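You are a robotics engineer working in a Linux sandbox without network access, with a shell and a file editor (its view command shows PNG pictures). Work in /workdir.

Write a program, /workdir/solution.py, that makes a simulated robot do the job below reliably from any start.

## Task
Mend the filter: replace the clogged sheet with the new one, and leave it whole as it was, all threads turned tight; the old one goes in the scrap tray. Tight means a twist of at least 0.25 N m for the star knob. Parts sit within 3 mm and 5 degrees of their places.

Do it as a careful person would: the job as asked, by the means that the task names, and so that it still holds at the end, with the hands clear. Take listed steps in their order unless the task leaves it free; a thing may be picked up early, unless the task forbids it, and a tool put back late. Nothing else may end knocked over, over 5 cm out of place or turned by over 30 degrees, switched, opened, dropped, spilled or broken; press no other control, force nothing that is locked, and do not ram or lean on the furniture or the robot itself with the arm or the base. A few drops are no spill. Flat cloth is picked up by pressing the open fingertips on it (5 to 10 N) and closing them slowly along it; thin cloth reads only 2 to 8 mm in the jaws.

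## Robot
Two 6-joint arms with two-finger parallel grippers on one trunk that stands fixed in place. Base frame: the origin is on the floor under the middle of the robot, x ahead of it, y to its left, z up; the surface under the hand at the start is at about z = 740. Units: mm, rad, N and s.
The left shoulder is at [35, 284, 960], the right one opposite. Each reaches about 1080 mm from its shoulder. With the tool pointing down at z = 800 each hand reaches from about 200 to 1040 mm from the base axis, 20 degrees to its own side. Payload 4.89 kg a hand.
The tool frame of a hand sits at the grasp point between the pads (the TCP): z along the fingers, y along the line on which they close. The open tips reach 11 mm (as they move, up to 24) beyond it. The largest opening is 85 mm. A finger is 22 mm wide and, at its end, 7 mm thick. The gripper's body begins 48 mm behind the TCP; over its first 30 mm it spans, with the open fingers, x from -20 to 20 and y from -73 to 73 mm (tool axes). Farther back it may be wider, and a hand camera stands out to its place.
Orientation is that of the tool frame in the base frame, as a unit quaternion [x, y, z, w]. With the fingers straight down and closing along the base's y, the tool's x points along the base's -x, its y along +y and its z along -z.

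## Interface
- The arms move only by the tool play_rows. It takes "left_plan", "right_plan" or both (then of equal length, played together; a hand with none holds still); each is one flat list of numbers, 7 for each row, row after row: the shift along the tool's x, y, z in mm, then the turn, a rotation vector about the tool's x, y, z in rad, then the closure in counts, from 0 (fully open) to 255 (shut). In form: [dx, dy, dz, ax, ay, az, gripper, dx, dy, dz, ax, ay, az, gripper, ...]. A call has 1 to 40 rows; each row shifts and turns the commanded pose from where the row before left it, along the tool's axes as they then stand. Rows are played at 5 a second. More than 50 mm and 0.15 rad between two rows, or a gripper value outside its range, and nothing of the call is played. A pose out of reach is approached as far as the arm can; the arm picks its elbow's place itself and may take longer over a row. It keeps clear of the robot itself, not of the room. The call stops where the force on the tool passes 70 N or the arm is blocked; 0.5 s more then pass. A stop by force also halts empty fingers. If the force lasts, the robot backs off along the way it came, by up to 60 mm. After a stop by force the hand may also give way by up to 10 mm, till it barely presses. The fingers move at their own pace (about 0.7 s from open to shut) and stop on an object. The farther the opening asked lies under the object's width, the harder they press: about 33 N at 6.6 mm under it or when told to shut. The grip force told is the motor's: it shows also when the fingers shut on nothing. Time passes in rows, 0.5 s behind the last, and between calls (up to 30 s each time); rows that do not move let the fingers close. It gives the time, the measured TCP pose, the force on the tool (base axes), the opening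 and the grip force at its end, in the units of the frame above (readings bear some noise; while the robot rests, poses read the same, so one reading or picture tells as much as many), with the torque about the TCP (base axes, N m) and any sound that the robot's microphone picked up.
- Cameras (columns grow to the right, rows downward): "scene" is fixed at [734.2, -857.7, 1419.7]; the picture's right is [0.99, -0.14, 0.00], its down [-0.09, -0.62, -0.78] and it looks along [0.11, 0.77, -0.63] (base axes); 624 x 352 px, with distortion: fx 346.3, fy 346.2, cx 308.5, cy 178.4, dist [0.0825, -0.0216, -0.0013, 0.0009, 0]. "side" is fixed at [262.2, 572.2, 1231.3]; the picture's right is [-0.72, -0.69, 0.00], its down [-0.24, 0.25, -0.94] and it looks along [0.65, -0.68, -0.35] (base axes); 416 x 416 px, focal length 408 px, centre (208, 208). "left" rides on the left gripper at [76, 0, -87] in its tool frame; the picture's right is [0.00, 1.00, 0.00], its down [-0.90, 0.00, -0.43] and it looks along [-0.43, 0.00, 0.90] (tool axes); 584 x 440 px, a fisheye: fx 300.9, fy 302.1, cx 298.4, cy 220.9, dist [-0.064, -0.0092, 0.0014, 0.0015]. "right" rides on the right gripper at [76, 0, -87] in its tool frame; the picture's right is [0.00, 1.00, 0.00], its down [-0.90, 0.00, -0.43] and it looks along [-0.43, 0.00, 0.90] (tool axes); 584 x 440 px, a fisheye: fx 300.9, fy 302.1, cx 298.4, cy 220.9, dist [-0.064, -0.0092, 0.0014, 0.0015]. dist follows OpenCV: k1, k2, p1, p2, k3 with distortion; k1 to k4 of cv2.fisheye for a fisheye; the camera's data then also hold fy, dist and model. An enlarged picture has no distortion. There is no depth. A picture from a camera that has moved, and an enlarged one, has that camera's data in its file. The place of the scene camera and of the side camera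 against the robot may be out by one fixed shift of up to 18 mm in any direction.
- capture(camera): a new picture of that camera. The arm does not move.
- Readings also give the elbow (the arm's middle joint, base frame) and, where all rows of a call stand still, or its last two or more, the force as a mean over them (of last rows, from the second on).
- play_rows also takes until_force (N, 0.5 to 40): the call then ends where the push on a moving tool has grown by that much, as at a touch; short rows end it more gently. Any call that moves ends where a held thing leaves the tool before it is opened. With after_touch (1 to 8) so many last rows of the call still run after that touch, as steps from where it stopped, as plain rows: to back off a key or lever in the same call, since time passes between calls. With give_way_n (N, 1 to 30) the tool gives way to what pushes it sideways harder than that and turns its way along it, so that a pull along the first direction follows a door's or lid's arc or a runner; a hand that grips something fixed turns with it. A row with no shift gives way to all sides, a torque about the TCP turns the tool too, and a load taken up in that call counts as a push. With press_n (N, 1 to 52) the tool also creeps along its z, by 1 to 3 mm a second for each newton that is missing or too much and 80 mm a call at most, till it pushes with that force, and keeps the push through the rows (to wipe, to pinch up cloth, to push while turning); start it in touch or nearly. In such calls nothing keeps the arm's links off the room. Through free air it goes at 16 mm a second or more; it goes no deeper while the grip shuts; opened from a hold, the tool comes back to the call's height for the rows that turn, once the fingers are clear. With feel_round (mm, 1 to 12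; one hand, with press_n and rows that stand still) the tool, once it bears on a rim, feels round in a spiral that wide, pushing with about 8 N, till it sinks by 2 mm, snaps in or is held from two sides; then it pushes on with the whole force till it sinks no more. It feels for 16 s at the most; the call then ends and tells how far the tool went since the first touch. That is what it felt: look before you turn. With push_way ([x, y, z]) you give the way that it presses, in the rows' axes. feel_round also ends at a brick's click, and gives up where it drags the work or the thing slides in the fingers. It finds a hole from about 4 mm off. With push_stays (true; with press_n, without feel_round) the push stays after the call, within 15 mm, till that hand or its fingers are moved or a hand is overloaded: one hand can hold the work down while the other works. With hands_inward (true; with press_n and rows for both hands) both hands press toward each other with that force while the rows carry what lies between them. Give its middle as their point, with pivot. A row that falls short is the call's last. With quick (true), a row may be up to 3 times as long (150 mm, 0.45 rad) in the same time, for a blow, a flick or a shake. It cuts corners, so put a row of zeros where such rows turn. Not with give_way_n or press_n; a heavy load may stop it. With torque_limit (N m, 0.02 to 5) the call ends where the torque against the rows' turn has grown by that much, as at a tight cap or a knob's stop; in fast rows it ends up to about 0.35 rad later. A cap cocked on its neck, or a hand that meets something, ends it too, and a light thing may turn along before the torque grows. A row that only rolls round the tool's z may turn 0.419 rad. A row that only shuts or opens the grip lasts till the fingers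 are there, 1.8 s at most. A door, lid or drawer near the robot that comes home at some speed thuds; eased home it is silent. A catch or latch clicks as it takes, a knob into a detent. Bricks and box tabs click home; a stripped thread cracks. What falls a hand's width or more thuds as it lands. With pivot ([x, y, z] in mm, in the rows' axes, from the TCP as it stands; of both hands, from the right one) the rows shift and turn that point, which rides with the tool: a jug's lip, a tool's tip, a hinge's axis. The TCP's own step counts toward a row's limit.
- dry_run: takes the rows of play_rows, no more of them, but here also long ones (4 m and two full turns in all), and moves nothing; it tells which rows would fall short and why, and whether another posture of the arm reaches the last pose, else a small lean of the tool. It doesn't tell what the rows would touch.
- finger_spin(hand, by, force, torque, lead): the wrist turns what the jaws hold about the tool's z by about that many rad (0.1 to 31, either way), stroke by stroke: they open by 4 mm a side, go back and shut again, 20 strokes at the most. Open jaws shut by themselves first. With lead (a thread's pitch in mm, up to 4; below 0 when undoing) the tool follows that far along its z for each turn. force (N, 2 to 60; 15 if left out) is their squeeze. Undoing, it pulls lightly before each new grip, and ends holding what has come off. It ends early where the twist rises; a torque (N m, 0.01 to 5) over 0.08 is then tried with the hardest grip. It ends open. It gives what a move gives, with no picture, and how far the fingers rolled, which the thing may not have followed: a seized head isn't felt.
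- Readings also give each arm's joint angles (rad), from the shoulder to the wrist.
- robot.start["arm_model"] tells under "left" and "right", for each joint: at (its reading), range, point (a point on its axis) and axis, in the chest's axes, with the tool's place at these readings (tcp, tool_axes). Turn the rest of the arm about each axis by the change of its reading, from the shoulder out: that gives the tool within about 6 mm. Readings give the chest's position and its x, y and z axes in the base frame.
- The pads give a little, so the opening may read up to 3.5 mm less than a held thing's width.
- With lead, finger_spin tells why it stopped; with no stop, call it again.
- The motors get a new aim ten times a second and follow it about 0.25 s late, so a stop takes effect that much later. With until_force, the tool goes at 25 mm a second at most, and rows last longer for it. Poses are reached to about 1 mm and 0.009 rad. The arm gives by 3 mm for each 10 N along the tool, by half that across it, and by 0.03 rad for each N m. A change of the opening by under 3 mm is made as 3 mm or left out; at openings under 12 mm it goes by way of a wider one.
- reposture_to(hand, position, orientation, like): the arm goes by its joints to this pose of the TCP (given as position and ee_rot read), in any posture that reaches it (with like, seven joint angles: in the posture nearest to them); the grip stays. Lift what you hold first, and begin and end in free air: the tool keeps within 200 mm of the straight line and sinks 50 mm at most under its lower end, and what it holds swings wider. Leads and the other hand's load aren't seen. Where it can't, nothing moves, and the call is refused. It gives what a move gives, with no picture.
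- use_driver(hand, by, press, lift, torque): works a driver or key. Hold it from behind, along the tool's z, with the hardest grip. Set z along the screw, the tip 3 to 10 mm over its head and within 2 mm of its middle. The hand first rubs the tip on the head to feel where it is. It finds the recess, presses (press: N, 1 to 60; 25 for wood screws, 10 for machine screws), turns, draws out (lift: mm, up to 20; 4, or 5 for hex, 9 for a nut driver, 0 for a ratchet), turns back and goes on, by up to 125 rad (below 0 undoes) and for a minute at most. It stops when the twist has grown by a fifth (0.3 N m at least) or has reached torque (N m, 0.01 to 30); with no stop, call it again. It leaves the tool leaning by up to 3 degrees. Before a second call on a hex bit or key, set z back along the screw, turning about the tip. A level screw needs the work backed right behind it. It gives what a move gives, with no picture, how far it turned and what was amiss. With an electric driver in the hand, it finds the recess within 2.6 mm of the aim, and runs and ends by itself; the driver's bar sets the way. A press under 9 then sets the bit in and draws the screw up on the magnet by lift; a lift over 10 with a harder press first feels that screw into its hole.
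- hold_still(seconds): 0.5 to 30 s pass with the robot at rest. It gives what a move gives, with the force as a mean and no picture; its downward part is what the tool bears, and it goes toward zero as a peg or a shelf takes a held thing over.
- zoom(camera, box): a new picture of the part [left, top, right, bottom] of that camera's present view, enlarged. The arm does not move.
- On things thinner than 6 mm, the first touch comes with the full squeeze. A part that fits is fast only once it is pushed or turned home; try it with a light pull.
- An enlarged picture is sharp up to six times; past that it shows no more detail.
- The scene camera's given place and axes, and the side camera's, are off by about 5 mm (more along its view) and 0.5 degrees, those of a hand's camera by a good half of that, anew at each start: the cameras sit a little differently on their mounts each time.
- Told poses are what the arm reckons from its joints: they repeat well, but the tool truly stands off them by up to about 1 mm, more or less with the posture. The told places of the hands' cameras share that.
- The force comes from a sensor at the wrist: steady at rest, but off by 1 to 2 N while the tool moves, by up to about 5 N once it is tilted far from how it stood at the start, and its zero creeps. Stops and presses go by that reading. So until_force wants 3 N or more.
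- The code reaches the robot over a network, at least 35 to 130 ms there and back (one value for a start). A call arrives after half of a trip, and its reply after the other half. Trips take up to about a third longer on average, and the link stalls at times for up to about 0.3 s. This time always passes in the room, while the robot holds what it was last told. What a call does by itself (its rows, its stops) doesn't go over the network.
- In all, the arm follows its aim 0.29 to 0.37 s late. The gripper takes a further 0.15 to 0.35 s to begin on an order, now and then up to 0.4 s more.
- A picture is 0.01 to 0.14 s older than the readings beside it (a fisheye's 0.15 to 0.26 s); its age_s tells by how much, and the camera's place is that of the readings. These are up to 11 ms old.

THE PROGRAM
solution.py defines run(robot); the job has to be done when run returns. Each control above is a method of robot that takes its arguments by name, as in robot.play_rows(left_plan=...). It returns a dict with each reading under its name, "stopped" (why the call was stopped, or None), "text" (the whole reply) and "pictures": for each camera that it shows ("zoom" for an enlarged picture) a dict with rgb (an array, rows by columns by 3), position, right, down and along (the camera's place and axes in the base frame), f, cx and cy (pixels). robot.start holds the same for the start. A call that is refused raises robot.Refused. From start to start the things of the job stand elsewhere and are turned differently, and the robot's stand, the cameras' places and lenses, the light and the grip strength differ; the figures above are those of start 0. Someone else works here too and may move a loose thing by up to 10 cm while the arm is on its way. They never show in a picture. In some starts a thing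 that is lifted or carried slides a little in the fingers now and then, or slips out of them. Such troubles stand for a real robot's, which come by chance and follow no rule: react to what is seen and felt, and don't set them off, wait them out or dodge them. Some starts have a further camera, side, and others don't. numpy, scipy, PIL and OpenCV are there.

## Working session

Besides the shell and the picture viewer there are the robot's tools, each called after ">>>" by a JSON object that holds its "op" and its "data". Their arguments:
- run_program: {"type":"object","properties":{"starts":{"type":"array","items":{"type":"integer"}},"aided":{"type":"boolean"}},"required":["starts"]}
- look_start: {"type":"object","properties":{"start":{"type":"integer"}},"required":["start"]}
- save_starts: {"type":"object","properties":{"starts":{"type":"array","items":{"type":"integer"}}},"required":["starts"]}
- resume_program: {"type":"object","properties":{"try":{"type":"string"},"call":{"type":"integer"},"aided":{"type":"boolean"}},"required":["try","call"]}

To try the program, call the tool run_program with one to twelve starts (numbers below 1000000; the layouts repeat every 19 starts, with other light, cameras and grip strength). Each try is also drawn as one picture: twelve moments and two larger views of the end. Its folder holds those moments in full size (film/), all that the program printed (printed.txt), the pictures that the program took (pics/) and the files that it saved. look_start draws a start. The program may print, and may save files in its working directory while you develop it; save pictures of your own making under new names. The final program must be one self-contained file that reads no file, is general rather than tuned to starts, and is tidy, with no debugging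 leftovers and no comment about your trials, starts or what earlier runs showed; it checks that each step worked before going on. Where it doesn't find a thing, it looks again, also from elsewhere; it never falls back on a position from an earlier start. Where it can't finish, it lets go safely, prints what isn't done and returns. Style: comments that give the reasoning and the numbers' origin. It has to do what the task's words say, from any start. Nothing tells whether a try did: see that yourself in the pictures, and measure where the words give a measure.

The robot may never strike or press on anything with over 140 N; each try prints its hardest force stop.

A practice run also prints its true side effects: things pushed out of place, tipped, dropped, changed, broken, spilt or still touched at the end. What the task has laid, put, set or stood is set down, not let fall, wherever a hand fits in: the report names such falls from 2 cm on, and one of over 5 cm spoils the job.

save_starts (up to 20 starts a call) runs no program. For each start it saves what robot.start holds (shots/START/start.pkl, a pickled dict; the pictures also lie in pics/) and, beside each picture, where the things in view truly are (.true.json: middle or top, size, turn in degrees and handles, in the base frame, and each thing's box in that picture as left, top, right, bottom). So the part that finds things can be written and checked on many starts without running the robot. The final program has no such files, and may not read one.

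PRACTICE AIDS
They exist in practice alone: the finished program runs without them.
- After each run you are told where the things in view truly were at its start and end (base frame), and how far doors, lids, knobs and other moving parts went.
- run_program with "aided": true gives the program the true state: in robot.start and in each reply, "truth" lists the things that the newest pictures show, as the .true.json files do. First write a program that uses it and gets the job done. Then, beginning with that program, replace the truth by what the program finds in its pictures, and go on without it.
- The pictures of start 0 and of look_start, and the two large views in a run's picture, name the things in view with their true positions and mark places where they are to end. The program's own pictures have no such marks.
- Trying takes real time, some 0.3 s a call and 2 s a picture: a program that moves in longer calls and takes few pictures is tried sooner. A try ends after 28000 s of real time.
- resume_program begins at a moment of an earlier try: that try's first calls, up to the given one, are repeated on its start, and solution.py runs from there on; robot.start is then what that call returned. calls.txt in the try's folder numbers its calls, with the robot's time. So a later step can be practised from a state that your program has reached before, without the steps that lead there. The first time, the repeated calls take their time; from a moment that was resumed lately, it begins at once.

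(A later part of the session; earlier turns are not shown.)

```bash
cd /workdir/runs; f() { grep -v "search knob" $1/log.txt | sed 's/g[0-9]* until_f=/uf/; s/ t0.000//' ; }; f 022_start8 | awk '/injected drop 0/{p=1} p' | sed 's/(\[860.0, 118.0, 833.0\], 0.0, 0), //' | grep "match_knob\|~ star\|!! grasp\|!! lift\|!! carry\|!! pick\|uf4\|g255 > .* w [0-9.]* [34]" | grep -v "817\.\|816\.\|w 0.0 .*xx" | cut -c1-150 | head -44; for s in 4 6; do echo start $s; f 022_start$s | grep -B4 "!! grasp" | grep "uf4" | tail -8 | cut -c1-110; done
```

```text
          ~ star knob [([820.0, -97.0, 756.0], 191.0, 180)]
    match_knob knob on its head (819.6 -96.8 739.8 y7.4) 0.60 truth [([820.0, -97.0, 756.0], 191.0, 180)]
    match_knob knob on its head (819.6 -96.8 739.8 y11.8) 0.58 truth [([820.0, -97.0, 756.0], 191.0, 180)]
  #192 336s r 18r [ 0.  0. 45.  0.  0.  0.] uf4 > [820.3, -96.7, 796.8] q 0.0 F [-0.8, 0.3, 2.5] M 0.02 w 0.0 27.1 STOP in row 17 (right hand): the fo
    match_knob knob on its head (819.6 -96.8 740.1 y10.4) 0.64 truth [([820.0, -97.0, 756.0], 191.0, 180)]
  #204 354s r 23r [ -0.   -0.  110.5   0.    0.    0. ] uf4 > [819.7, -96.9, 783.8] q -0.991 F [1.0, 0.0, 0.2] M 0.01 w 47.7 0.1  
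          ~ star knob [([820.0, -96.0, 757.0], 191.0, 180)]
  #206 357s r 1r [0. 0. 0. 0. 0. 0.] g255 > [819.8, -96.9, 784.1] q -0.991 F [0.87, 0.09, 0.28] M 0.01 w 21.1 32.7  
          ~ star knob [([820.0, -96.0, 771.0], 191.0, 180)]
          ~ star knob [([820.0, -97.0, 859.0], 191.0, 180)]
          ~ star knob [([688.0, 51.0, 859.0], 204.0, 180)]
  #211 366s r 6r [-110.8   162.99    0.27    0.      0.     -0.23] g255 > [688.1, 50.7, 886.4] q -0.993 F [1.0, -0.5, -0.5] M 0.03 w 21.1 32.6  
          ~ star knob [([689.0, 50.0, 859.0], 83.0, 180)]
  #212 368s r 8r [0.   0.   0.   0.   0.   2.11] g255 > [688.4, 50.7, 886.1] q 1.126 F [0.3, -0.3, -0.9] M 0.01 w 21.1 32.4  
          ~ star knob [([688.0, 49.0, 860.0], 83.0, 180)]
  #213 369s r 1r [-0.21 -0.58 -0.44 -0.01  0.   -0.  ] g255 > [687.4, 50.1, 887.2] q 1.122 F [-0.1, 0.3, -0.8] M 0.0 w 21.1 33.0  
          ~ star knob [([689.0, 49.0, 859.0], 83.0, 180)]
  #214 370s r 1r [-0.64  0.5   0.08 -0.   -0.   -0.  ] g255 > [688.6, 50.2, 886.7] q 1.121 F [0.3, 0.0, -0.7] M 0.02 w 21.1 32.4  
          ~ star knob [([689.0, 50.0, 764.0], 83.0, 180)]
          ~ star knob [([690.0, 50.0, 757.0], 83.0, 180)]
  #216 376s r 15r [ 0.08 -0.15 30.    0.    0.    0.  ] uf4 > [688.9, 50.4, 784.0] q 1.121 F [0.3, 0.0, 0.6] M 0.01 w 21.1 32.9 STOP in row 5 (right h
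          ~ star knob [([690.0, 50.0, 756.0], 83.0, 180)]
    match_knob knob on its head (689.0 50.5 739.8 y-98.7) 0.61 truth [([690.0, 50.0, 756.0], 83.0, 180)]
  #232 400s r 19r [ 0.53 -0.14 91.19  0.    0.    0.  ] uf4 > [677.0, 48.0, 789.8] q 2.388 F [0.1, -0.5, 1.1] M 0.02 w 48.3 0.1  
          ~ star knob [([680.0, 61.0, 756.0], 80.0, 180)]
!! grasp Mishap('the jaws missed the right knob')
!! pick_up Mishap('the jaws missed the right knob')
    match_knob knob on its head (680.6 61.9 739.8 y-109.6) 0.62 truth [([680.0, 61.0, 756.0], 80.0, 180)]
    match_knob knob on its head (679.2 62.4 739.8 y-105.2) 0.59 truth [([680.0, 61.0, 756.0], 80.0, 180)]
  #251 446s l 18r [-0.16  0.12 45.    0.    0.    0.  ] uf4 > [679.7, 61.9, 796.7] q 0.0 F [0.2, -0.5, 1.5] M 0.02 w 0.0 23.5 STOP in row 17 (left han
    match_knob knob on its head (680.3 60.5 740.1 y-100.8) 0.64 truth [([680.0, 61.0, 756.0], 80.0, 180)]
  #265 473s r 20r [ 0.02 -0.99 96.03  0.    0.    0.  ] uf4 > [660.4, 53.5, 794.5] q 2.436 F [0.2, -0.5, 0.4] M 0.0 w 47.7 0.1  
          ~ star knob [([679.0, 61.0, 756.0], 80.0, 180)]
!! grasp Mishap('the jaws missed the right knob')
!! pick_up Mishap('the jaws missed the right knob')
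    match_knob knob on its head (680.3 60.5 739.8 y-111.7) 0.61 truth [([679.0, 61.0, 756.0], 80.0, 180)]
    match_knob knob on its head (678.9 61.1 739.8 y-95.9) 0.60 truth [([679.0, 61.0, 756.0], 80.0, 180)]
  #284 517s l 18r [-0.06  0.19 45.    0.    0.    0.  ] uf4 > [679.3, 60.9, 796.5] q -0.002 F [0.0, 0.1, 1.4] M 0.0 w 0.0 26.6 STOP in row 17 (left ha
    match_knob knob on its head (679.0 62.6 739.9 y-103.0) 0.53 truth [([679.0, 61.0, 756.0], 80.0, 180)]
  #299 544s r 15r [ 0.24 -0.07 73.69  0.    0.    0.  ] uf4 > [666.6, 59.6, 792.0] q 2.475 F [-0.5, -1.0, -0.2] M 0.0 w 48.3 0.0  
          ~ star knob [([671.0, 72.0, 756.0], 82.0, 180)]
!! grasp Mishap('the jaws missed the right knob')
!! pick_up Mishap('the jaws missed the right knob')
    match_knob knob on its head (671.0 72.1 739.8 y-94.8) 0.63 truth [([671.0, 72.0, 756.0], 82.0, 180)]
start 4
  #173 315s l 23r [  0.11  -0.19 111.     0.     0.     0.  ] uf4 > [789.5, 143.0, 774.9] q 1.22 F [-0.3, -0.7
  #199 370s l 23r [ -0.68  -0.14 110.2    0.     0.     0.  ] uf4 > [787.7, 139.0, 774.9] q -1.881 F [0.8, -1.
  #222 423s l 22r [  0.15  -0.27 109.7    0.     0.     0.  ] uf4 > [784.3, 137.3, 791.1] q -0.365 F [0.8, 0.0
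  #246 476s l 23r [ -0.53   0.6  110.9    0.     0.     0.  ] uf4 > [785.5, 137.6, 791.1] q 2.819 F [1.2, 0.1,
  #272 531s l 22r [  0.11  -0.19 109.9    0.     0.     0.  ] uf4 > [787.5, 142.3, 775.1] q 1.29 F [-0.5, -0.1
  #298 586s l 23r [  0.08   0.3  110.3    0.     0.     0.  ] uf4 > [788.4, 139.3, 774.8] q -1.911 F [0.6, -0.
  #321 639s l 22r [ -0.69  -0.01 109.4    0.     0.     0.  ] uf4 > [785.2, 136.9, 790.8] q -0.405 F [0.4, 0.9
  #345 691s l 23r [ -0.03   0.7  111.     0.     0.     0.  ] uf4 > [785.8, 137.3, 791.3] q 2.782 F [0.2, -0.8
start 6
  #330 594s r 22r [  0.08   0.79 109.5    0.     0.     0.  ] uf4 > [806.9, -80.5, 788.6] q -0.719 F [0.2, 0.6
  #359 648s r 23r [ -0.    0.  110.3   0.    0.    0. ] uf4 > [809.5, -77.1, 789.2] q 1.016 F [-0.4, 0.1, 1.7]
  #388 702s r 23r [ -0.34   0.83 111.7    0.     0.     0.  ] uf4 > [806.4, -81.4, 788.8] q -0.51 F [-0.9, 0.9
  #414 753s r 22r [ -0.27  -0.14 109.4    0.     0.     0.  ] uf4 > [809.7, -75.7, 788.9] q 0.864 F [-0.5, 0.5
  #444 815s l 22r [ -0.09  -0.2  109.9    0.     0.     0.  ] uf4 > [810.6, -76.0, 787.7] q 2.723 F [0.4, 0.8,
  #474 882s l 23r [ -0.13   0.29 111.6    0.     0.     0.  ] uf4 > [808.8, -77.1, 789.1] q 2.831 F [-0.1, 0.4
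  #504 949s l 22r [  0.41   0.16 109.5    0.     0.     0.  ] uf4 > [807.5, -81.4, 788.7] q 1.21 F [-0.5, 0.3,
  #533 1016s l 22r [  0.27   0.14 109.1    0.     0.     0.  ] uf4 > [810.1, -76.9, 789.0] q 2.985 F [-0.1, 0.
```

```bash
cd /workdir/runs; f() { grep -v "search knob" $1/log.txt | sed 's/g[0-9]* until_f=/uf/; s/ t0.000//' ; }; f 022_start8 | awk '/#222 /{p=1} /#236 /{p=0} p' | cut -c1-190; f 022_start8 | awk '/#258 /{p=1} /#267 /{p=0} p' | grep "#" | cut -c1-150; grep -B3 "!! .*left the fingers" 022_start8/log.txt | grep "#\|~" | tail -2 | cut -c1-190
```

```text
  #222 383s r 3r [ 0.    0.    0.    0.    0.   -1.05] g111 > [689.3, 50.2, 920.8] q 0.066 F [0.0, 0.7, 0.1] M -0.01 w 48.3 0.1  
  #223 384s r 1r [-35.61  -0.73   0.04   0.01   0.     0.01] g111 > [721.4, 63.9, 921.6] q 0.077 F [0.0, 0.0, -0.2] M -0.01 w 48.3 0.0  
  #224 385s r 3r [-0.68 -0.71 13.1  -0.    0.   -0.  ] uf8 > [722.9, 62.7, 907.6] q 0.065 F [0.9, -0.3, -0.2] M 0.01 w 48.3 0.0  
  #225 386s r still > [722.9, 62.7, 907.9] q 0.065 F [0.74, -0.26, -0.15] M 0.01 w 48.3 0.0  
  #226 capture right
    match_knob knob on its head (689.0 50.5 739.8 y-98.7) 0.61 truth [([860.0, 118.0, 833.0], 0.0, 0), ([690.0, 50.0, 756.0], 83.0, 180)]
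== pick_up right right knob 
== grasp right right knob 
  #227 389s r 1r [ -0.05   0.08 -12.9    0.     0.     0.  ] g111 > [722.9, 62.8, 920.6] q 0.065 F [1.1, -0.3, -0.4] M -0.02 w 48.3 0.1  
  #228 390s r 6r [0.   0.   0.   0.   0.   2.36] g111 > [722.9, 62.9, 920.6] q 2.429 F [-0.4, 0.2, 0.0] M 0.0 w 48.3 0.1  
  #229 392s r 5r [  6.74 -53.12  -2.76  -0.06  -0.52  -0.24] g111 > [673.6, 85.6, 921.0] q 2.417 F [-0.4, -1.2, -0.1] M 0.03 w 48.3 0.1  
  #230 395s r 11r [33.58  8.49 40.77  0.   -0.01  0.  ] uf8 > [683.5, 93.1, 869.0] q 2.419 F [-0.1, -0.2, 0.3] M 0.02 w 48.3 0.1  
  #231 396s r 1r [ 0.   -0.11  0.06 -0.    0.    0.  ] g111 > [683.4, 93.2, 869.1] q 2.424 F [0.1, -0.3, 0.4] M 0.01 w 48.3 0.1  
  #232 400s r 19r [ 0.53 -0.14 91.19  0.    0.    0.  ] uf4 > [677.0, 48.0, 789.8] q 2.388 F [0.1, -0.5, 1.1] M 0.02 w 48.3 0.1  
  #233 402s r still > [676.9, 47.8, 789.9] q 2.388 F [-0.34, -0.54, 0.42] M 0.06 w 48.3 0.1  
          ~ star knob [([860.0, 118.0, 833.0], 0.0, 0), ([680.0, 61.0, 756.0], 80.0, 180)]
  #234 403s r 1r [0. 0. 0. 0. 0. 0.] g255 > [677.0, 47.7, 789.9] q 2.388 F [-0.29, -0.58, 0.35] M 0.05 w 0.0 26.7  
  #235 404s r still > [677.0, 47.7, 790.0] q 2.388 F [-0.37, -0.48, -0.42] M 0.05 w 0.0 26.6  
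  #258 458s r still > [689.2, 97.5, 908.4] q -0.784 F [0.81, 0.26, 0.34] M 0.01 w 47.7 0.3  
  #259 capture right
  #260 461s r 1r [ -0.    -0.02 -12.4    0.     0.     0.  ] g111 > [689.3, 97.3, 920.6] q -0.784 F [0.7, 1.0, -0.5] M -0.01 w 47.7 0.1  
  #261 463s r 8r [0.   0.   0.   0.   0.   3.26] g111 > [689.2, 97.3, 920.3] q 2.48 F [0.7, 0.3, -1.0] M 0.01 w 47.7 0.1  
  #262 465s r 5r [-11.96 -25.52   1.68  -0.06  -0.52  -0.19] g111 > [661.1, 93.7, 921.0] q 2.473 F [-0.2, -0.8, -0.5] M 0.0 w 47.7 0.1  
  #263 467s r 9r [27.95  6.28 33.06  0.    0.    0.  ] uf8 > [668.9, 99.1, 878.4] q 2.468 F [0.4, -0.5, -0.3] M 0.0 w 47.7 0.1  
  #264 468s r 1r [ 0.7  -0.31 -0.39 -0.   -0.    0.  ] g111 > [669.0, 100.4, 877.5] q 2.475 F [-0.3, -0.4, -0.4] M 0.03 w 47.7 0.0  
  #265 473s r 20r [ 0.02 -0.99 96.03  0.    0.    0.  ] uf4 > [660.4, 53.5, 794.5] q 2.436 F [0.2, -0.5, 0.4] M 0.0 w 47.7 0.1  
  #266 474s r still > [660.4, 53.6, 794.6] q 2.436 F [0.03, -0.43, 0.35] M 0.02 w 47.7 0.0  
  #338 626s r still > [672.0, 78.3, 799.5] q 2.395 F [0.18, -0.21, -2.14] M -0.01 w 22.1 33.3  
  #339 628s r 18r [-43.72   0.02 -76.26   0.     0.     0.  ] g255 until_f=18 > [672.1, 78.6, 826.0] q 2.395 F [0.7, 0.3, -0.7] M -0.04 w 0.0 21.9 STOP in row 6 (right hand): the held thing 
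```

```bash
cd /workdir/dev; cat build.sh; wc -l p*.py; cat p0_head.py p2_arm.py
```

```text
#!/bin/bash
cd /workdir; cat dev/p0_head.py dev/p1_vision.py dev/p2_arm.py dev/p3_job.py > dev/clean.py
if [ "$1" = clean ]; then cp dev/clean.py solution.py; else cat dev/clean.py dev/p9_debug.py > solution.py; [ -n "$1" ] && echo "_INJECT = lambda part, where, n, rng: $1" >> solution.py; fi
python3 -c "exec(open('solution.py').read())" && wc -l solution.py; date
    87 p0_head.py
   230 p1_v1.py
   279 p1_v3.py
   309 p1_vision.py
   137 p2_arm.py
   126 p2_v1.py
   133 p2_v3.py
   758 p3_job.py
   531 p3_v1.py
   574 p3_v2.py
   645 p3_v3.py
    85 p9_debug.py
  3894 total
from contextlib import suppress
from itertools import chain, product

import cv2
import numpy as np
from numpy.linalg import inv, norm
from scipy.optimize import least_squares
from scipy.spatial.transform import Rotation

UP = np.array([0.0, 0.0, 1.0])


class Mishap(Exception):
    """Something went otherwise than expected; the step may be tried anew."""


class Trouble(Exception):
    """A step that cannot be done."""


# ---------------------------------------------------------------- poses


def pose(position, rotation=np.eye(3)):
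    """A 4 x 4 transform."""
    T = np.eye(4)
    T[:3, :3], T[:3, 3] = rotation, position
    return T


def turn(vector):
    return Rotation.from_rotvec(vector).as_matrix()


def turn_between(A, B):
    """The rotation vector from pose A to pose B, in A's axes."""
    return Rotation.from_matrix(A[:3, :3].T @ B[:3, :3]).as_rotvec()


def level(x, y, z, yaw=0.0):
    return pose([x, y, z], turn(UP * yaw))


def yaw_of(T):
    return np.arctan2(T[1, 0], T[0, 0])


def tilt_of(T):
    return np.arccos(min(1.0, abs(T[2, 2])))


def moved(T, shift):
    """T shifted along the base's axes."""
    return pose(T[:3, 3] + shift, T[:3, :3])


def at_height(T, z):
    return moved(T, UP * (z - T[2, 3]))


def levelled(T):
    return level(*T[:3, 3], yaw_of(T))


def nudged(T, step):
    """T shifted by step[:3] and turned by step[3:], in its own axes."""
    return T @ pose(step[:3], turn(step[3:]))


def apply(T, points):
    return points @ T[:3, :3].T + T[:3, 3]


def apart(A, B):
    return norm(A[:3, 3] - B[:3, 3])


def best_of(scored):
    """The (score, thing) pair with the highest score."""
    return max(scored, key=lambda pair: pair[0])


def hand_down(x, y, z, yaw=0.0, lean=0.0):
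    """A tool pose with the fingers down. At yaw 0 the camera is on the robot's
    side; a lean swings the fingertips away from the camera's side."""
    return level(x, y, z, yaw) @ pose([0, 0, 0], turn([0, np.pi - lean, 0]))



# ---------------------------------------------------------------- arms

# The opening in mm that the jaws take at these closures, as read from them.
OPENINGS, CLOSURES = [0, 18.4, 30.3, 41.1, 52.4, 61.2, 65.3, 85.3], [255, 200, 165, 130, 100, 70, 60, 0]
TIP = 23.7            # how far nearly shut fingertips reach beyond the TCP
MAX_STRETCH = 814     # upper arm and forearm add up to 817 mm
MAX_ROLL = 3.02       # the wrist's range is 3.05 rad either way


class Arm:
    def __init__(self, robot, name):
        self.robot, self.name = robot, name
        self.side = 1 if name == 'left' else -1
        self.shoulder = np.add(robot.start['chest position'], robot.start['arm_model'][name]['point'][0])
        self.closure = 0
        self.read(robot.start)
        self.told_axes = self.T[:3, :3].T @ self.camera_axes(robot.start['pictures'][name])
        self.mount = pose([76, 0, -87], self.told_axes)   # the camera in the tool's frame
        self.filter = None                                # the filter's base as this arm reckons it
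        self.load = None                                  # the part in the jaws
        self.idle_force = None                            # the reading before the jaws closed on it
        self.hold = None                                  # its pose in the tool's frame

    def read(self, reply):
        self.reply = reply
        self.T = pose(reply[self.name + '_position'], Rotation.from_quat(reply[self.name + '_ee_rot']).as_matrix())
        self.width = reply[self.name + '_width']
        self.force = np.array(reply.get(self.name + '_mean force', reply[self.name + '_ft_force']))
        self.twist = reply[self.name + '_ft_torque'][2]

    def posture(self, T):
        """How far the arm is stretched, and how its wrist is rolled, at the tool pose T. From the arm
        model: the wrist lies 242 mm behind the TCP, 133.3 mm beside the arm's plane, on a 99.7 mm link."""
        way = T[:3, 2]
        wrist = T[:3, 3] - 242 * way - self.shoulder
        bearing = np.arctan2(wrist[1], wrist[0]) + self.side * np.arcsin(min(1, 133.3 / norm(wrist[:2])))
        out = np.array([np.cos(bearing), np.sin(bearing), 0])
        link = np.cross(way, np.cross(UP, out))
        link /= norm(link)
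        end = wrist - 99.7 * link
        return np.hypot(end @ out, end[2]), np.arctan2(np.cross(T[:3, 0], link) @ way, -link @ T[:3, 0])

    def roll_at(self, T=None):
        return self.posture(self.T if T is None else T)[1]

    def rolled(self, T, roll):
        """T turned about the tool's z till the wrist stands at that roll."""
        return nudged(T, [0, 0, 0, 0, 0, roll - self.roll_at(T)])

    def within_reach(self, T):
        """The pose nearest to T that the arm can take."""
        while self.posture(T)[0] > MAX_STRETCH:
            inward = (self.shoulder - T[:3, 3]) * [1, 1, 0]
            T = moved(T, inward / norm(inward))
        return self.rolled(T, np.clip(self.roll_at(T), -MAX_ROLL, MAX_ROLL))

    def holds(self):
        return self.load is not None and self.width > self.load.grip.least

    def load_height(self):
        return (self.T @ self.hold)[2, 3]

    def play(self, steps, **options):
        """Plays rows of six numbers with the present closure. Tells whether an asked-for stop came."""
        for first in range(0, len(steps), 40):
            plan = [float(v) for step in steps[first:first + 40] for v in (*step, self.closure)]
            try:
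                self.read(self.robot.play_rows(**{self.name + '_plan': plan}, **options))
            except self.robot.Refused as refusal:
                raise Mishap(f'a move was refused: {refusal}') from None
            if self.load and not self.holds():
                raise Mishap(f'the {self.load.name} has left the fingers')
            if self.reply['stopped']:
                if 'until_force' in options or 'torque_limit' in options:
                    return True
                raise Mishap(self.reply['stopped'])
        return False

    def rest(self):
        self.read(self.robot.hold_still(seconds=0.5))

    def jaws(self, opening):
        closure = float(np.interp(opening, OPENINGS, CLOSURES))
        if closure != self.closure:
            self.closure = closure
            self.play([np.zeros(6)])

    def shift(self, by, step=45.0, **options):
        """A straight move along the base's axes that leaves the orientation alone."""
        count = max(1, int(np.ceil(norm(by) / step)))
        return self.play([[*(self.T[:3, :3].T @ by / count), 0, 0, 0]] * count, **options)

    def feel(self, by, force=5.0, step=5.0):
        """A slow vertical move that ends at a touch, and tells whether there was one."""
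        return self.shift(UP * by, step, until_force=force)

    def roll(self, by, advance=0.0, rate=0.41, **options):
        count = max(1, int(np.ceil(abs(by) / rate)))
        return self.play([[0, 0, advance / count, 0, 0, by / count]] * count, **options)

    def go(self, T, wary=False):
        """A straight move; a wary one is slow and ends at a touch. A large turn is made as a pure roll, which
        keeps within the wrist's range, and at the end nearer to the robot, where a load has room to swing."""
        T = self.within_reach(T)
        roll = self.roll_at(T) - self.roll_at()
        if abs(roll) > 0.6:
            if self.load and T[0, 3] < self.T[0, 3] - 20:
                self.go(self.rolled(T, self.roll_at()))
            self.roll(roll, rate=0.3 if self.load else 0.41)
        swing, way = turn_between(self.T, T), T[:3, 3] - self.T[:3, 3]
        count = int(max(1, np.ceil(norm(way) / (5 if wary else 35 if self.load else 48)), np.ceil(norm(swing) / 0.14)))
        steps = [[*((self.T[:3, :3] @ turn(swing * k / count)).T @ way / count), *(swing / count)] for k in range(count)]
        if self.play(steps, **({'until_force': 8} if wary else {})):
            raise Mishap('the hand met something on its way')

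    def travel(self, T, height):
        """Takes the hand to T. The TCP crosses the table no lower than height, and is wary below it."""
        if norm(T[:2, 3] - self.T[:2, 3]) > 50 or abs(self.roll_at(T) - self.roll_at()) > 0.6:
            if self.T[2, 3] < height - 5:
                self.go(at_height(self.T, height))
            if T[2, 3] < height - 10:
                self.go(at_height(T, height))
        self.go(T, wary=T[2, 3] < height - 10)

    @staticmethod
    def camera_axes(picture):
        return Rotation.from_matrix(np.array([picture[k] for k in ('right', 'down', 'along')]).T).as_matrix()

    def look(self):
        # The picture is up to 0.26 s old, so the hand must have stood for that long.
        self.rest()
        picture = self.robot.capture(camera=self.name)['pictures'][self.name]
        # The camera's axes are told to more digits than the tool's quaternion.
        self.T = pose(self.T[:3, 3], self.camera_axes(picture) @ self.told_axes.T)
        return View(picture, self.T @ self.mount)
```

```bash
cd /workdir/dev; sed -n 1,430p p3_job.py
```

```text
# ---------------------------------------------------------------- parts

class Grip:
    """How a part is taken: tool poses in its frame, the opening to come with, the one to close to,
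    and the least and the most that the jaws read with the part between them."""

    def __init__(self, poses, opening, closing, least, most):
        self.poses, self.opening, self.closing, self.least, self.most = poses, opening, closing, least, most


def tab_grip(camera_over_sheet):
    # The 30 mm tab is pinched by its sides, with the tips 3 mm under it. Closing by 3 mm only
    # gives about half the full squeeze, which spares the sheet.
    poses = [hand_down(side * 72, 0, TIP - 3, np.pi * ((side < 0) == camera_over_sheet)) for side in (1, -1)]
    return Grip(poses, 43, 27, 28.3, 34)


GRIPS = {
    # The plate by its 32 mm boss, the frame by its 14 mm rib, the knob across its lobes.
    'plate': Grip([hand_down(0, 0, 37, yaw) for yaw in (0, np.pi)], 52, 0, 28, 35),
    'frame': Grip([hand_down(0, 0, 27, yaw) for yaw in (0, np.pi)], 32, 0, 10, 18),
    'knob': Grip([hand_down(0, 0, 36, k * np.pi / 3) for k in range(6)], 58, 0, 35, 44),
    # A fallen knob is taken by its 22 mm hub if that points up, else across its head or end to end.
    'knob on its head': Grip([hand_down(0, 0, 20 + TIP, k * np.pi / 3) for k in range(6)], 48, 0, 17, 44),
    'knob on its side': Grip([hand_down(6 * (k % 2), 0, 6 + TIP, k * np.pi / 2) for k in range(4)], 58, 0, 17, 46),
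    # A sheet that goes onto the studs is held with the camera over its holes;
    # the old one is held the other way round, which leaves the view of the tray free.
    'screen': tab_grip(True), 'new sheet': tab_grip(True), 'old sheet': tab_grip(False),
}
# A fallen knob is tipped from its head onto its side, and from there onto its foot. For each step: the place of the
# fingertips that keeps them off the table, the next shape, and its pose in this one's frame. The second turn
# lies between those for a knob that is level (90 degrees) and aslant (60); it rights itself from up to 27.
TIPPINGS = {'knob on its head': ([6, 0, 24], 'knob on its side', pose([20, 0, 8.5], turn([0, -np.radians(90), 0]))),
            'knob on its side': ([4, 0, 12], 'knob', pose([23.7, 0, 14.7], turn([0, -np.radians(75), 0])))}
# Heights over the top of the filter's base.
SEATS = {'old sheet': 0, 'new sheet': 0, 'frame': 4, 'screen': 18, 'plate': 22, 'knob': 31}
TABLE, TRAY_FLOOR, REST, PLATE_TOP, STUD_TOP, NIPPLE_TOP = -46, -42, -30, 31, 44, 87
CARRY = STUD_TOP + 13     # for a load's underside: low, but clear of the studs and all that is parked
CROSS = 135               # for an empty hand's TCP: the tips clear the plate's nipple
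KNOB_TOP, THREAD = 33, 9  # a knob's height, and how far it rises till it is off
PITCH = 1.5               # of the studs' thread
STROKE = 5 * np.pi / 3    # five of a knob's six lobes: the most that fits into the wrist's range


class Part:
    def __init__(self, name, T=None, side=0):
        self.name, self.shape, self.pose = name, 'knob' if side else name, T
        self.is_sheet = name in ('old sheet', 'new sheet', 'screen')
        self.seat = pose([0, side * STUD_Y, SEATS.get(self.shape, 0)])    # in the filter's frame
        self.spot = None        # where it is put down when it is off the filter
        self.lost = False       # it has slipped, and may lie anywhere
        self.misses = 0         # failed grips since the last good one
        self.side = side        # of a knob: 1 on the left stud, -1 on the right one
        self.on_stud = bool(side)
        self.rise = 0.0         # of a knob on its stud: how far it stands over its seat

    @property
    def grip(self):
        return GRIPS[self.shape]

    @property
    def is_loose_knob(self):
        return bool(self.side) and not self.on_stud

    def lowest(self, T):
        return apply(T, SHAPES[self.shape][0].points * [1, 1, 0])[:, 2].min()


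# ---------------------------------------------------------------- the job

class Job:
    def __init__(self, robot):
        self.arms = [Arm(robot, 'right'), Arm(robot, 'left')]
        self.filter = None      # the pose of its base's top
        self.surveys = []
        self.old, self.new, self.frame, self.screen, self.plate, self.tray = (
            Part(name) for name in ('old sheet', 'new sheet', 'frame', 'screen', 'plate', 'tray'))
        self.knobs = [Part('right knob', side=-1), Part('left knob', side=1)]

    # ---- getting to know the place

    def level(self, height):
        """The z of a height over the filter's base. Till that is found, the table is taken to be at 740."""
        return height + (740 - TABLE if self.filter is None else self.filter[2, 3])

    def retire(self, arm):
        """Takes a hand out of the way: up, back and to its own side."""
        idle = hand_down(500, arm.side * 430, 1080)
        if apart(arm.T, idle) > 30:
            arm.travel(idle, self.level(CROSS))

    def use(self, arm):
        for other in self.arms:
            if other is not arm:
                self.retire(other)
        return arm

    def nearest_arm(self, T):
        return min(self.arms, key=lambda arm: norm(arm.shoulder - T[:3, 3]))

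    def look_from(self, arm, T):
        self.use(arm)
        arm.travel(T, self.level(CROSS))
        arm.jaws(85)
        return arm.look()

    def survey(self, arm, x=700, y=200):
        """A picture of the arm's half of the table, from its near edge on."""
        return self.look_from(arm, hand_down(x, arm.side * y, 1060, lean=0.15))

    def overviews(self):
        """Pictures of the table from ever other places, for as long as a thing is not found."""
        for (x, y), arm in product(((700, 200), (720, 0), (720, 400), (620, 150)), self.arms):
            yield self.survey(arm, x, y)

    def find_anywhere(self, shape, height):
        for view in chain(self.surveys, self.overviews()):
            T = detect(view, shape, level(800, view.camera[1, 3] / 2, self.level(height)), 480)
            if T is not None:
                return at_height(levelled(T), self.level(height))
        raise Trouble(f'the {shape} was not found')

    def calibrate(self, arm):
        """The camera sits a few mm off its told place, but the holes have only 1 mm of play. So the shut
        filter is seen with the wrist leant and rolled three ways, and solved for with the camera's mount."""
        views, guess = [self.survey(arm)], self.filter
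        ahead = hand_down(*guess[:2, 3], self.level(CROSS))
        views_from = [moved(hand_down(*ahead[:3, 3], lean=0.4), [-20, 0, 0])]
        views_from += [nudged(arm.rolled(ahead, roll), [-25, 0, 0, 0, 0, 0]) for roll in (2.1, 0, -2.1)]
        for T in views_from:
            arm.go(T)
            views.append(arm.look())
        found = [(view, detect(view, 'filter', guess, 30)) for view in views]
        seen = [(view, fit(view, 'filter', T, [2, 2, 2, 0.01, 0.01, 0.02], (3, 2))[2]) for view, T in found if T is not None]
        if len(seen) < 4:
            raise Mishap('the filter was not seen well enough')

        def solve(z, z_doubt):
            def errors(x):
                edges = [softened(misses(view, matches, level(*x[:4]), nudged(view.camera, x[4:])), 0.7)
                         for view, matches in seen]
                return np.concatenate(edges + [x[4:] / [3, 3, 3, 0.004, 0.004, 0.004], [(x[2] - z) / z_doubt]])
            first = [*guess[:2, 3], z, yaw_of(guess), 0, 0, 0, 0, 0, 0]
            return least_squares(errors, first, method='lm', x_scale='jac').x

        # Pictures tell the height least well, so it is felt: on the plate, in front of the boss.
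        rough = level(*solve(guess[2, 3], 5)[:4])
        arm.go(rough @ hand_down(-40, 0, CROSS))
        best = solve(self.feel_top(arm, rough @ pose([-40, 0, PLATE_TOP]), 14) - PLATE_TOP, 0.01)
        arm.shift(UP * 20)
        arm.mount, arm.filter = nudged(arm.mount, best[4:]), level(*best[:4])
        self.filter = arm.filter
        views[0].camera = nudged(views[0].camera, best[4:])
        self.surveys.append(views[0])

    def map_table(self):
        """A grid of the bare table, 4 mm a cell, in the filter's frame."""
        self.steps = np.arange(-700.0, 701, 4)
        self.free = np.zeros((len(self.steps),) * 2, bool)
        for view in self.surveys:
            self.free |= view.sample(view.bare * view.clear, view.plan(self.filter @ pose(UP * TABLE), self.steps)) > 0.5
        # Small flecks are stains. Steel looks like the table, so the filter is struck out by its size.
        _, blobs, stats, _ = cv2.connectedComponentsWithStats(np.uint8(~self.free))
        self.free |= stats[blobs, cv2.CC_STAT_AREA] < 12
        self.free &= ~np.outer(np.abs(self.steps) < 72, np.abs(self.steps) < 140)
        inside, outside = (cv2.distanceTransform(np.uint8(cells), cv2.DIST_L2, 3) for cells in (self.free, ~self.free))
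        self.room = 4 * (inside - outside)

    def finger_room(self, T):
        """How far the open fingers at the tool pose T stay from all that stood on the table at first."""
        fingers = apply(inv(self.filter) @ T, np.array([[0, 40, 0], [0, -40, 0]]))
        return min(self.room[tuple(np.searchsorted(self.steps[:-1], finger[:2]))] for finger in fingers)

    def reserve_spot(self, part):
        """Picks the free patch of table nearest to the filter's front that a hand can bring the part to."""
        # Half sizes with some air; a knob gets room for the jaws all round, and stays on its own side.
        half = np.array({'plate': (63, 94), 'frame': (63, 94), 'knob': (44, 44)}.get(part.shape, (80, 92)))
        cells = np.argwhere(cv2.erode(np.uint8(self.free), np.ones(half // 4 * 2 + 1, np.uint8), borderValue=0))
        spots = self.steps[cells]
        for x, y in spots[np.argsort(norm(spots - [-175, 170 * part.side], axis=1))]:
            if x < 40 and (not part.side or (y * part.side > 0 and np.hypot(x, y) > 200)):
                part.spot = self.filter @ pose([x, y, TABLE])
                if self.choose(part, self.filter @ part.seat, [part.spot], stretch=800):
                    self.free &= ~np.outer(np.abs(self.steps - x) < half[0] + 8, np.abs(self.steps - y) < half[1] + 8)
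                    return
        raise Trouble(f'there is no room to put the {part.name} down')

    def find_filter(self):
        for arm in self.arms:
            self.retire(arm)
        self.filter = self.find_anywhere('filter', 0)

    def lay_out(self):
        """Finds the loose things, and gives each part of the filter a spot to wait on."""
        for part in (self.old, self.frame, self.screen, self.plate, *self.knobs):
            part.pose = self.filter @ part.seat
        self.tray.pose = self.find_anywhere('tray', TABLE)
        self.new.pose = self.new.spot = self.find_anywhere('new sheet', REST)
        self.map_table()
        for part in (self.screen, self.plate, self.frame, *self.knobs):
            self.reserve_spot(part)

    # ---- finding

    def settled(self, part, T):
        """A pose seen, made exact where the part lies flat on something of known height."""
        if part.side:
            return at_height(levelled(T), part.pose[2, 3])
        if tilt_of(T) > 0.05:
            return T
        supports = [self.level(height) for height in (TABLE, TRAY_FLOOR, REST, part.seat[2, 3])]
        seen = T[2, 3] - 1      # heights are seen about that much too high
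        z = min(supports, key=lambda z: abs(z - seen))
        return at_height(levelled(T), z if abs(z - seen) < 2.5 else seen)

    def look_for(self, part, view):
        """The picture, less the other knob if a knob is sought."""
        if part.side:
            view.hide(apply(self.other(part).pose, UP * 20), 28)
        return view

    def see(self, arm, part, reaches=(20, 140)):
        """Updates a part's pose from a new picture, and tells whether it showed, lying as it was thought to."""
        view = self.look_for(part, arm.look())
        for reach in reaches:
            T = (detect_loose_knob if part.is_loose_knob else detect)(view, part.shape, part.pose, reach)
            if T is not None:
                part.pose = self.settled(part, T)
                return True
        return False

    def searches(self, part):
        """Pictures for finding a lost part, each with the place on the table to search round, and how far.
        They are taken first from over where it last was, then from elsewhere."""
        last = at_height(levelled(part.pose), self.level(TABLE))
        for ahead, aside, reach in ((20, 0, 160), (-60, 50, 220), (-60, -50, 220)):
            T = hand_down(last[0, 3] + ahead, last[1, 3] + aside, 990)
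            yield self.look_for(part, self.look_from(self.nearest_arm(last), T)), last, reach
        for view in self.overviews():
            yield self.look_for(part, view), last, 480
        raise Trouble(f'the {part.name} was not found')

    def find(self, part):
        for view, near, reach in self.searches(part):
            T = detect_fallen(view, part.shape, near, reach)
            if T is not None:
                part.pose, part.lost = self.settled(part, T), False
                return

    def hover(self, arm, place, T, height):
        """Brings the hand over the tool pose T, with the camera nearly over the place."""
        eye = place[:3, 3] + 40 * T[:3, 0] - (T @ arm.mount)[:3, 3]
        self.use(arm).travel(moved(T, [eye[0], eye[1], height]), self.level(CROSS))

    def feel_top(self, arm, place, doubt):
        """The z at which the shut fingertips touch a thing whose top lies up to doubt over the place."""
        arm.jaws(0)
        arm.go(arm.rolled(hand_down(*place[:2, 3], place[2, 3] + TIP + doubt), arm.roll_at()), wary=True)
        if not arm.feel(-doubt - 10, 4, 2.5):
            raise Mishap('nothing is felt where a thing was seen')
        arm.rest()
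        z = arm.T[2, 3] - TIP
        arm.shift(UP * 40)
        return z

    # ---- taking

    def choose(self, part, start, goals, arms=None, stretch=MAX_STRETCH):
        """The arm, grip and goal with which the part is brought from start most easily, or None.
        stretch limits the reach at the goal. After two failed grips the next best is tried."""
        options = []
        for arm, grip, goal in product(arms or self.arms, part.grip.poses, goals):
            (a, roll_a), (b, roll_b) = (arm.posture(at_height(T, self.level(CARRY)) @ grip) for T in (start, goal))
            if a <= MAX_STRETCH and b <= stretch:
                cost = max(a, b) / 50 + abs(roll_a - roll_b) + (abs(roll_a) + abs(roll_b)) / 4
                cost += 20 * (abs(roll_b) > MAX_ROLL) + 20 * (arm.side == -part.side)
                if part.is_loose_knob:
                    cost += max(0, 5 - self.finger_room(start @ grip)) / 3
                options.append((cost, len(options), arm, grip, goal))
        return sorted(options)[part.misses // (1 if part.side else 2) % len(options)][2:] if options else None

    def approach(self, part, goals):
        """Looks at a part from close by, till it is seen where it was expected. Gives the arm, grip and goal."""
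        for _ in range(6):
            choice = self.choose(part, part.pose, goals)
            if not choice:
                raise Trouble(f'the {part.name} is out of reach')
            arm, grip, _ = choice
            expected = part.pose
            # Over a knob that lies beside the filter, the hand has to stay higher than that.
            self.hover(arm, part.pose, part.pose @ grip, 125 if part.side and apart(expected, self.filter) < 190 else 70)
            if not self.see(arm, part):
                part.lost = True
                raise Mishap(f'the {part.name} is not where it was left')
            if apart(part.pose, expected) < 15:
                return self.choose(part, part.pose, goals, [arm]) or choice
        raise Trouble(f'the {part.name} could not be made out')

    def grasp(self, arm, part, T):
        """Comes down on the tool pose T along the fingers, and closes the jaws on the part."""
        arm.jaws(part.grip.opening)
        way = T[:3, 2]
        before = moved(T, -way * max(55, (T - arm.T)[:3, 3] @ way - 15))
        arm.travel(before, self.level(CROSS))
        arm.go(before)      # a short move lands closer than a long one
        # For a sheet that lies flat on the table, the tips find the table and stay just clear of it.
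        flat = part.is_sheet and T[2, 3] - TIP < self.level(TRAY_FLOOR)
        if arm.shift(way * ((T - arm.T)[:3, 3] @ way + 4 * flat), 5, until_force=4):
            arm.rest()
            if (T - arm.T)[:3, 3] @ way > 4:
                raise Mishap(f'the fingers met something over the {part.name}')
            arm.shift(-1.8 * way)
        arm.rest()
        arm.idle_force = arm.force
        arm.jaws(part.grip.closing)
        arm.rest()
        if not part.grip.least < arm.width < part.grip.most:
            arm.jaws(part.grip.opening)
            raise Mishap(f'the jaws missed the {part.name}')
        arm.load, arm.hold = part, inv(T) @ part.pose
        # The arm gives 0.15 mm for each newton: yielding that far takes the side load off the studs.
        side_load = (arm.force - arm.idle_force) * [1, 1, 0]
        if norm(side_load) > 2:
            arm.shift(side_load * 0.15)

    def check_hold(self, arm):
        """Measures how the load lies in the jaws. The pads keep it from moving along the tool's y,
        but it can slide along them and pivot between them. A knob is hidden by the fingers."""
        part = arm.load
        if part.side:
            return
        view, fits = arm.look(), []
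        slips = [(0, 0, 0), (0, 6, 0), (0, 0, 0.12), (0, 0, -0.12), (6, 0, 0), (-6, 0, 0), (0, 0, 0.25), (0, 0, -0.25)]
        guesses = [arm.T @ pose([x, 0, z], turn([0, pivot, 0])) @ arm.hold for x, z, pivot in slips]
        for guess in chain(guesses, (search(view, part.shape, T, 40, [0])[1] for T in guesses)):
            T, share, _ = fit(view, part.shape, guess, [5, 3, 5, 0.02, 0.1, 0.05])
            fits.append((share, T))
            if share > 0.75:
                break
        share, T = best_of(fits)
        if share > 0.6:
            arm.hold = inv(arm.T) @ T
        elif part is not self.old:      # which lies mostly behind the fingers
            raise Mishap(f'the {part.name} is not seen in the fingers')

    def lift(self, arm):
        """Raises the load straight up till all of it is at carrying height."""
        part = arm.load
        for _ in range(3):
            rise = self.level(CARRY) - part.lowest(arm.T @ arm.hold)
            if rise < 4:
                return
            if arm.feel(rise, 18):
                self.lower_and_open(arm)
                raise Mishap(f'the {part.name} is caught')
            self.check_hold(arm)

    def pick_up(self, arm, part, grip):
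        part.misses += 1
        self.grasp(arm, part, part.pose @ grip)
        if part.side:
            # A knob weighs half a newton; with the rim of the 4 N tray caught beside it, it weighs more.
            arm.feel(15, 18)
            arm.rest()
            if (arm.idle_force - arm.force)[2] > 2.2:
                self.lower_and_open(arm)
                raise Mishap(f'the jaws have caught something with the {part.name}')
        part.misses = 0
        self.lift(arm)

    def take(self, part, goals):
        arm, grip, goal = self.approach(part, goals)
        self.pick_up(arm, part, grip)
        return arm, goal

    # ---- putting down

    def carry(self, arm, goal):
        """Brings the load over its goal, level and at carrying height."""
        now = arm.T @ arm.hold
        z = max(self.level(CARRY), arm.load.lowest(now))
        if arm.load.side:
            # A knob that has gone astray may have to pass over the nipple or the other knob.
            way = np.linspace(now[:2, 3], goal[:2, 3], 50)
            if any(norm(way - T[:2, 3], axis=1).min() < 58 for T in (self.filter, self.other(arm.load).pose)):
                z = self.level(NIPPLE_TOP + 13)
                arm.go(at_height(now, z) @ inv(arm.hold))
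                now = arm.T @ arm.hold
        if now[0, 3] > self.filter[0, 3] + 80 and apart(now, goal) > 200:
            # The leaflet stands behind the filter: what lies far back is first brought forward.
            arm.go(moved(arm.T, [self.filter[0, 3] + 40 - now[0, 3], 0, 0]))
        arm.go(at_height(goal, z) @ inv(arm.hold))
        if z > self.level(CARRY) + 5:
            arm.go(at_height(goal, self.level(CARRY)) @ inv(arm.hold), wary=True)

    def release(self, arm):
        part, arm.load = arm.load, None
        part.pose = arm.T @ arm.hold
        arm.jaws(part.grip.opening)
        arm.feel(15, 8)
        arm.go(moved(arm.T, UP * 45))

    def set_down(self, arm, goal):
        """Lowers the load onto the goal and lets go, if nothing is met before. Tells whether it did."""
        part = arm.load
        self.carry(arm, goal)
        self.check_hold(arm)
        self.carry(arm, goal)
        if not arm.feel(goal[2, 3] + 8 - arm.load_height()):
            arm.feel(-30, 4, 2)
        arm.rest()
        # Under a sheet the fingertips touch first, 3 mm sooner; a knob may have slid down unseen.
        if arm.load_height() - goal[2, 3] > (10 if part.side else 6.5 if part.is_sheet else 3):
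            self.lift(arm)
            return False
        self.release(arm)
        part.pose = at_height(levelled(part.pose), goal[2, 3])
        return True

    def put_aside(self, arm):
        part = arm.load
        for attempt in range(4):
            if attempt or part.spot is None:
                self.reserve_spot(part)
            goal = arm.rolled(part.spot @ inv(arm.hold), 0) @ arm.hold if part.side else part.spot
            if self.set_down(arm, goal):
                return
        raise Mishap(f'the {part.name} could not be put down')
```

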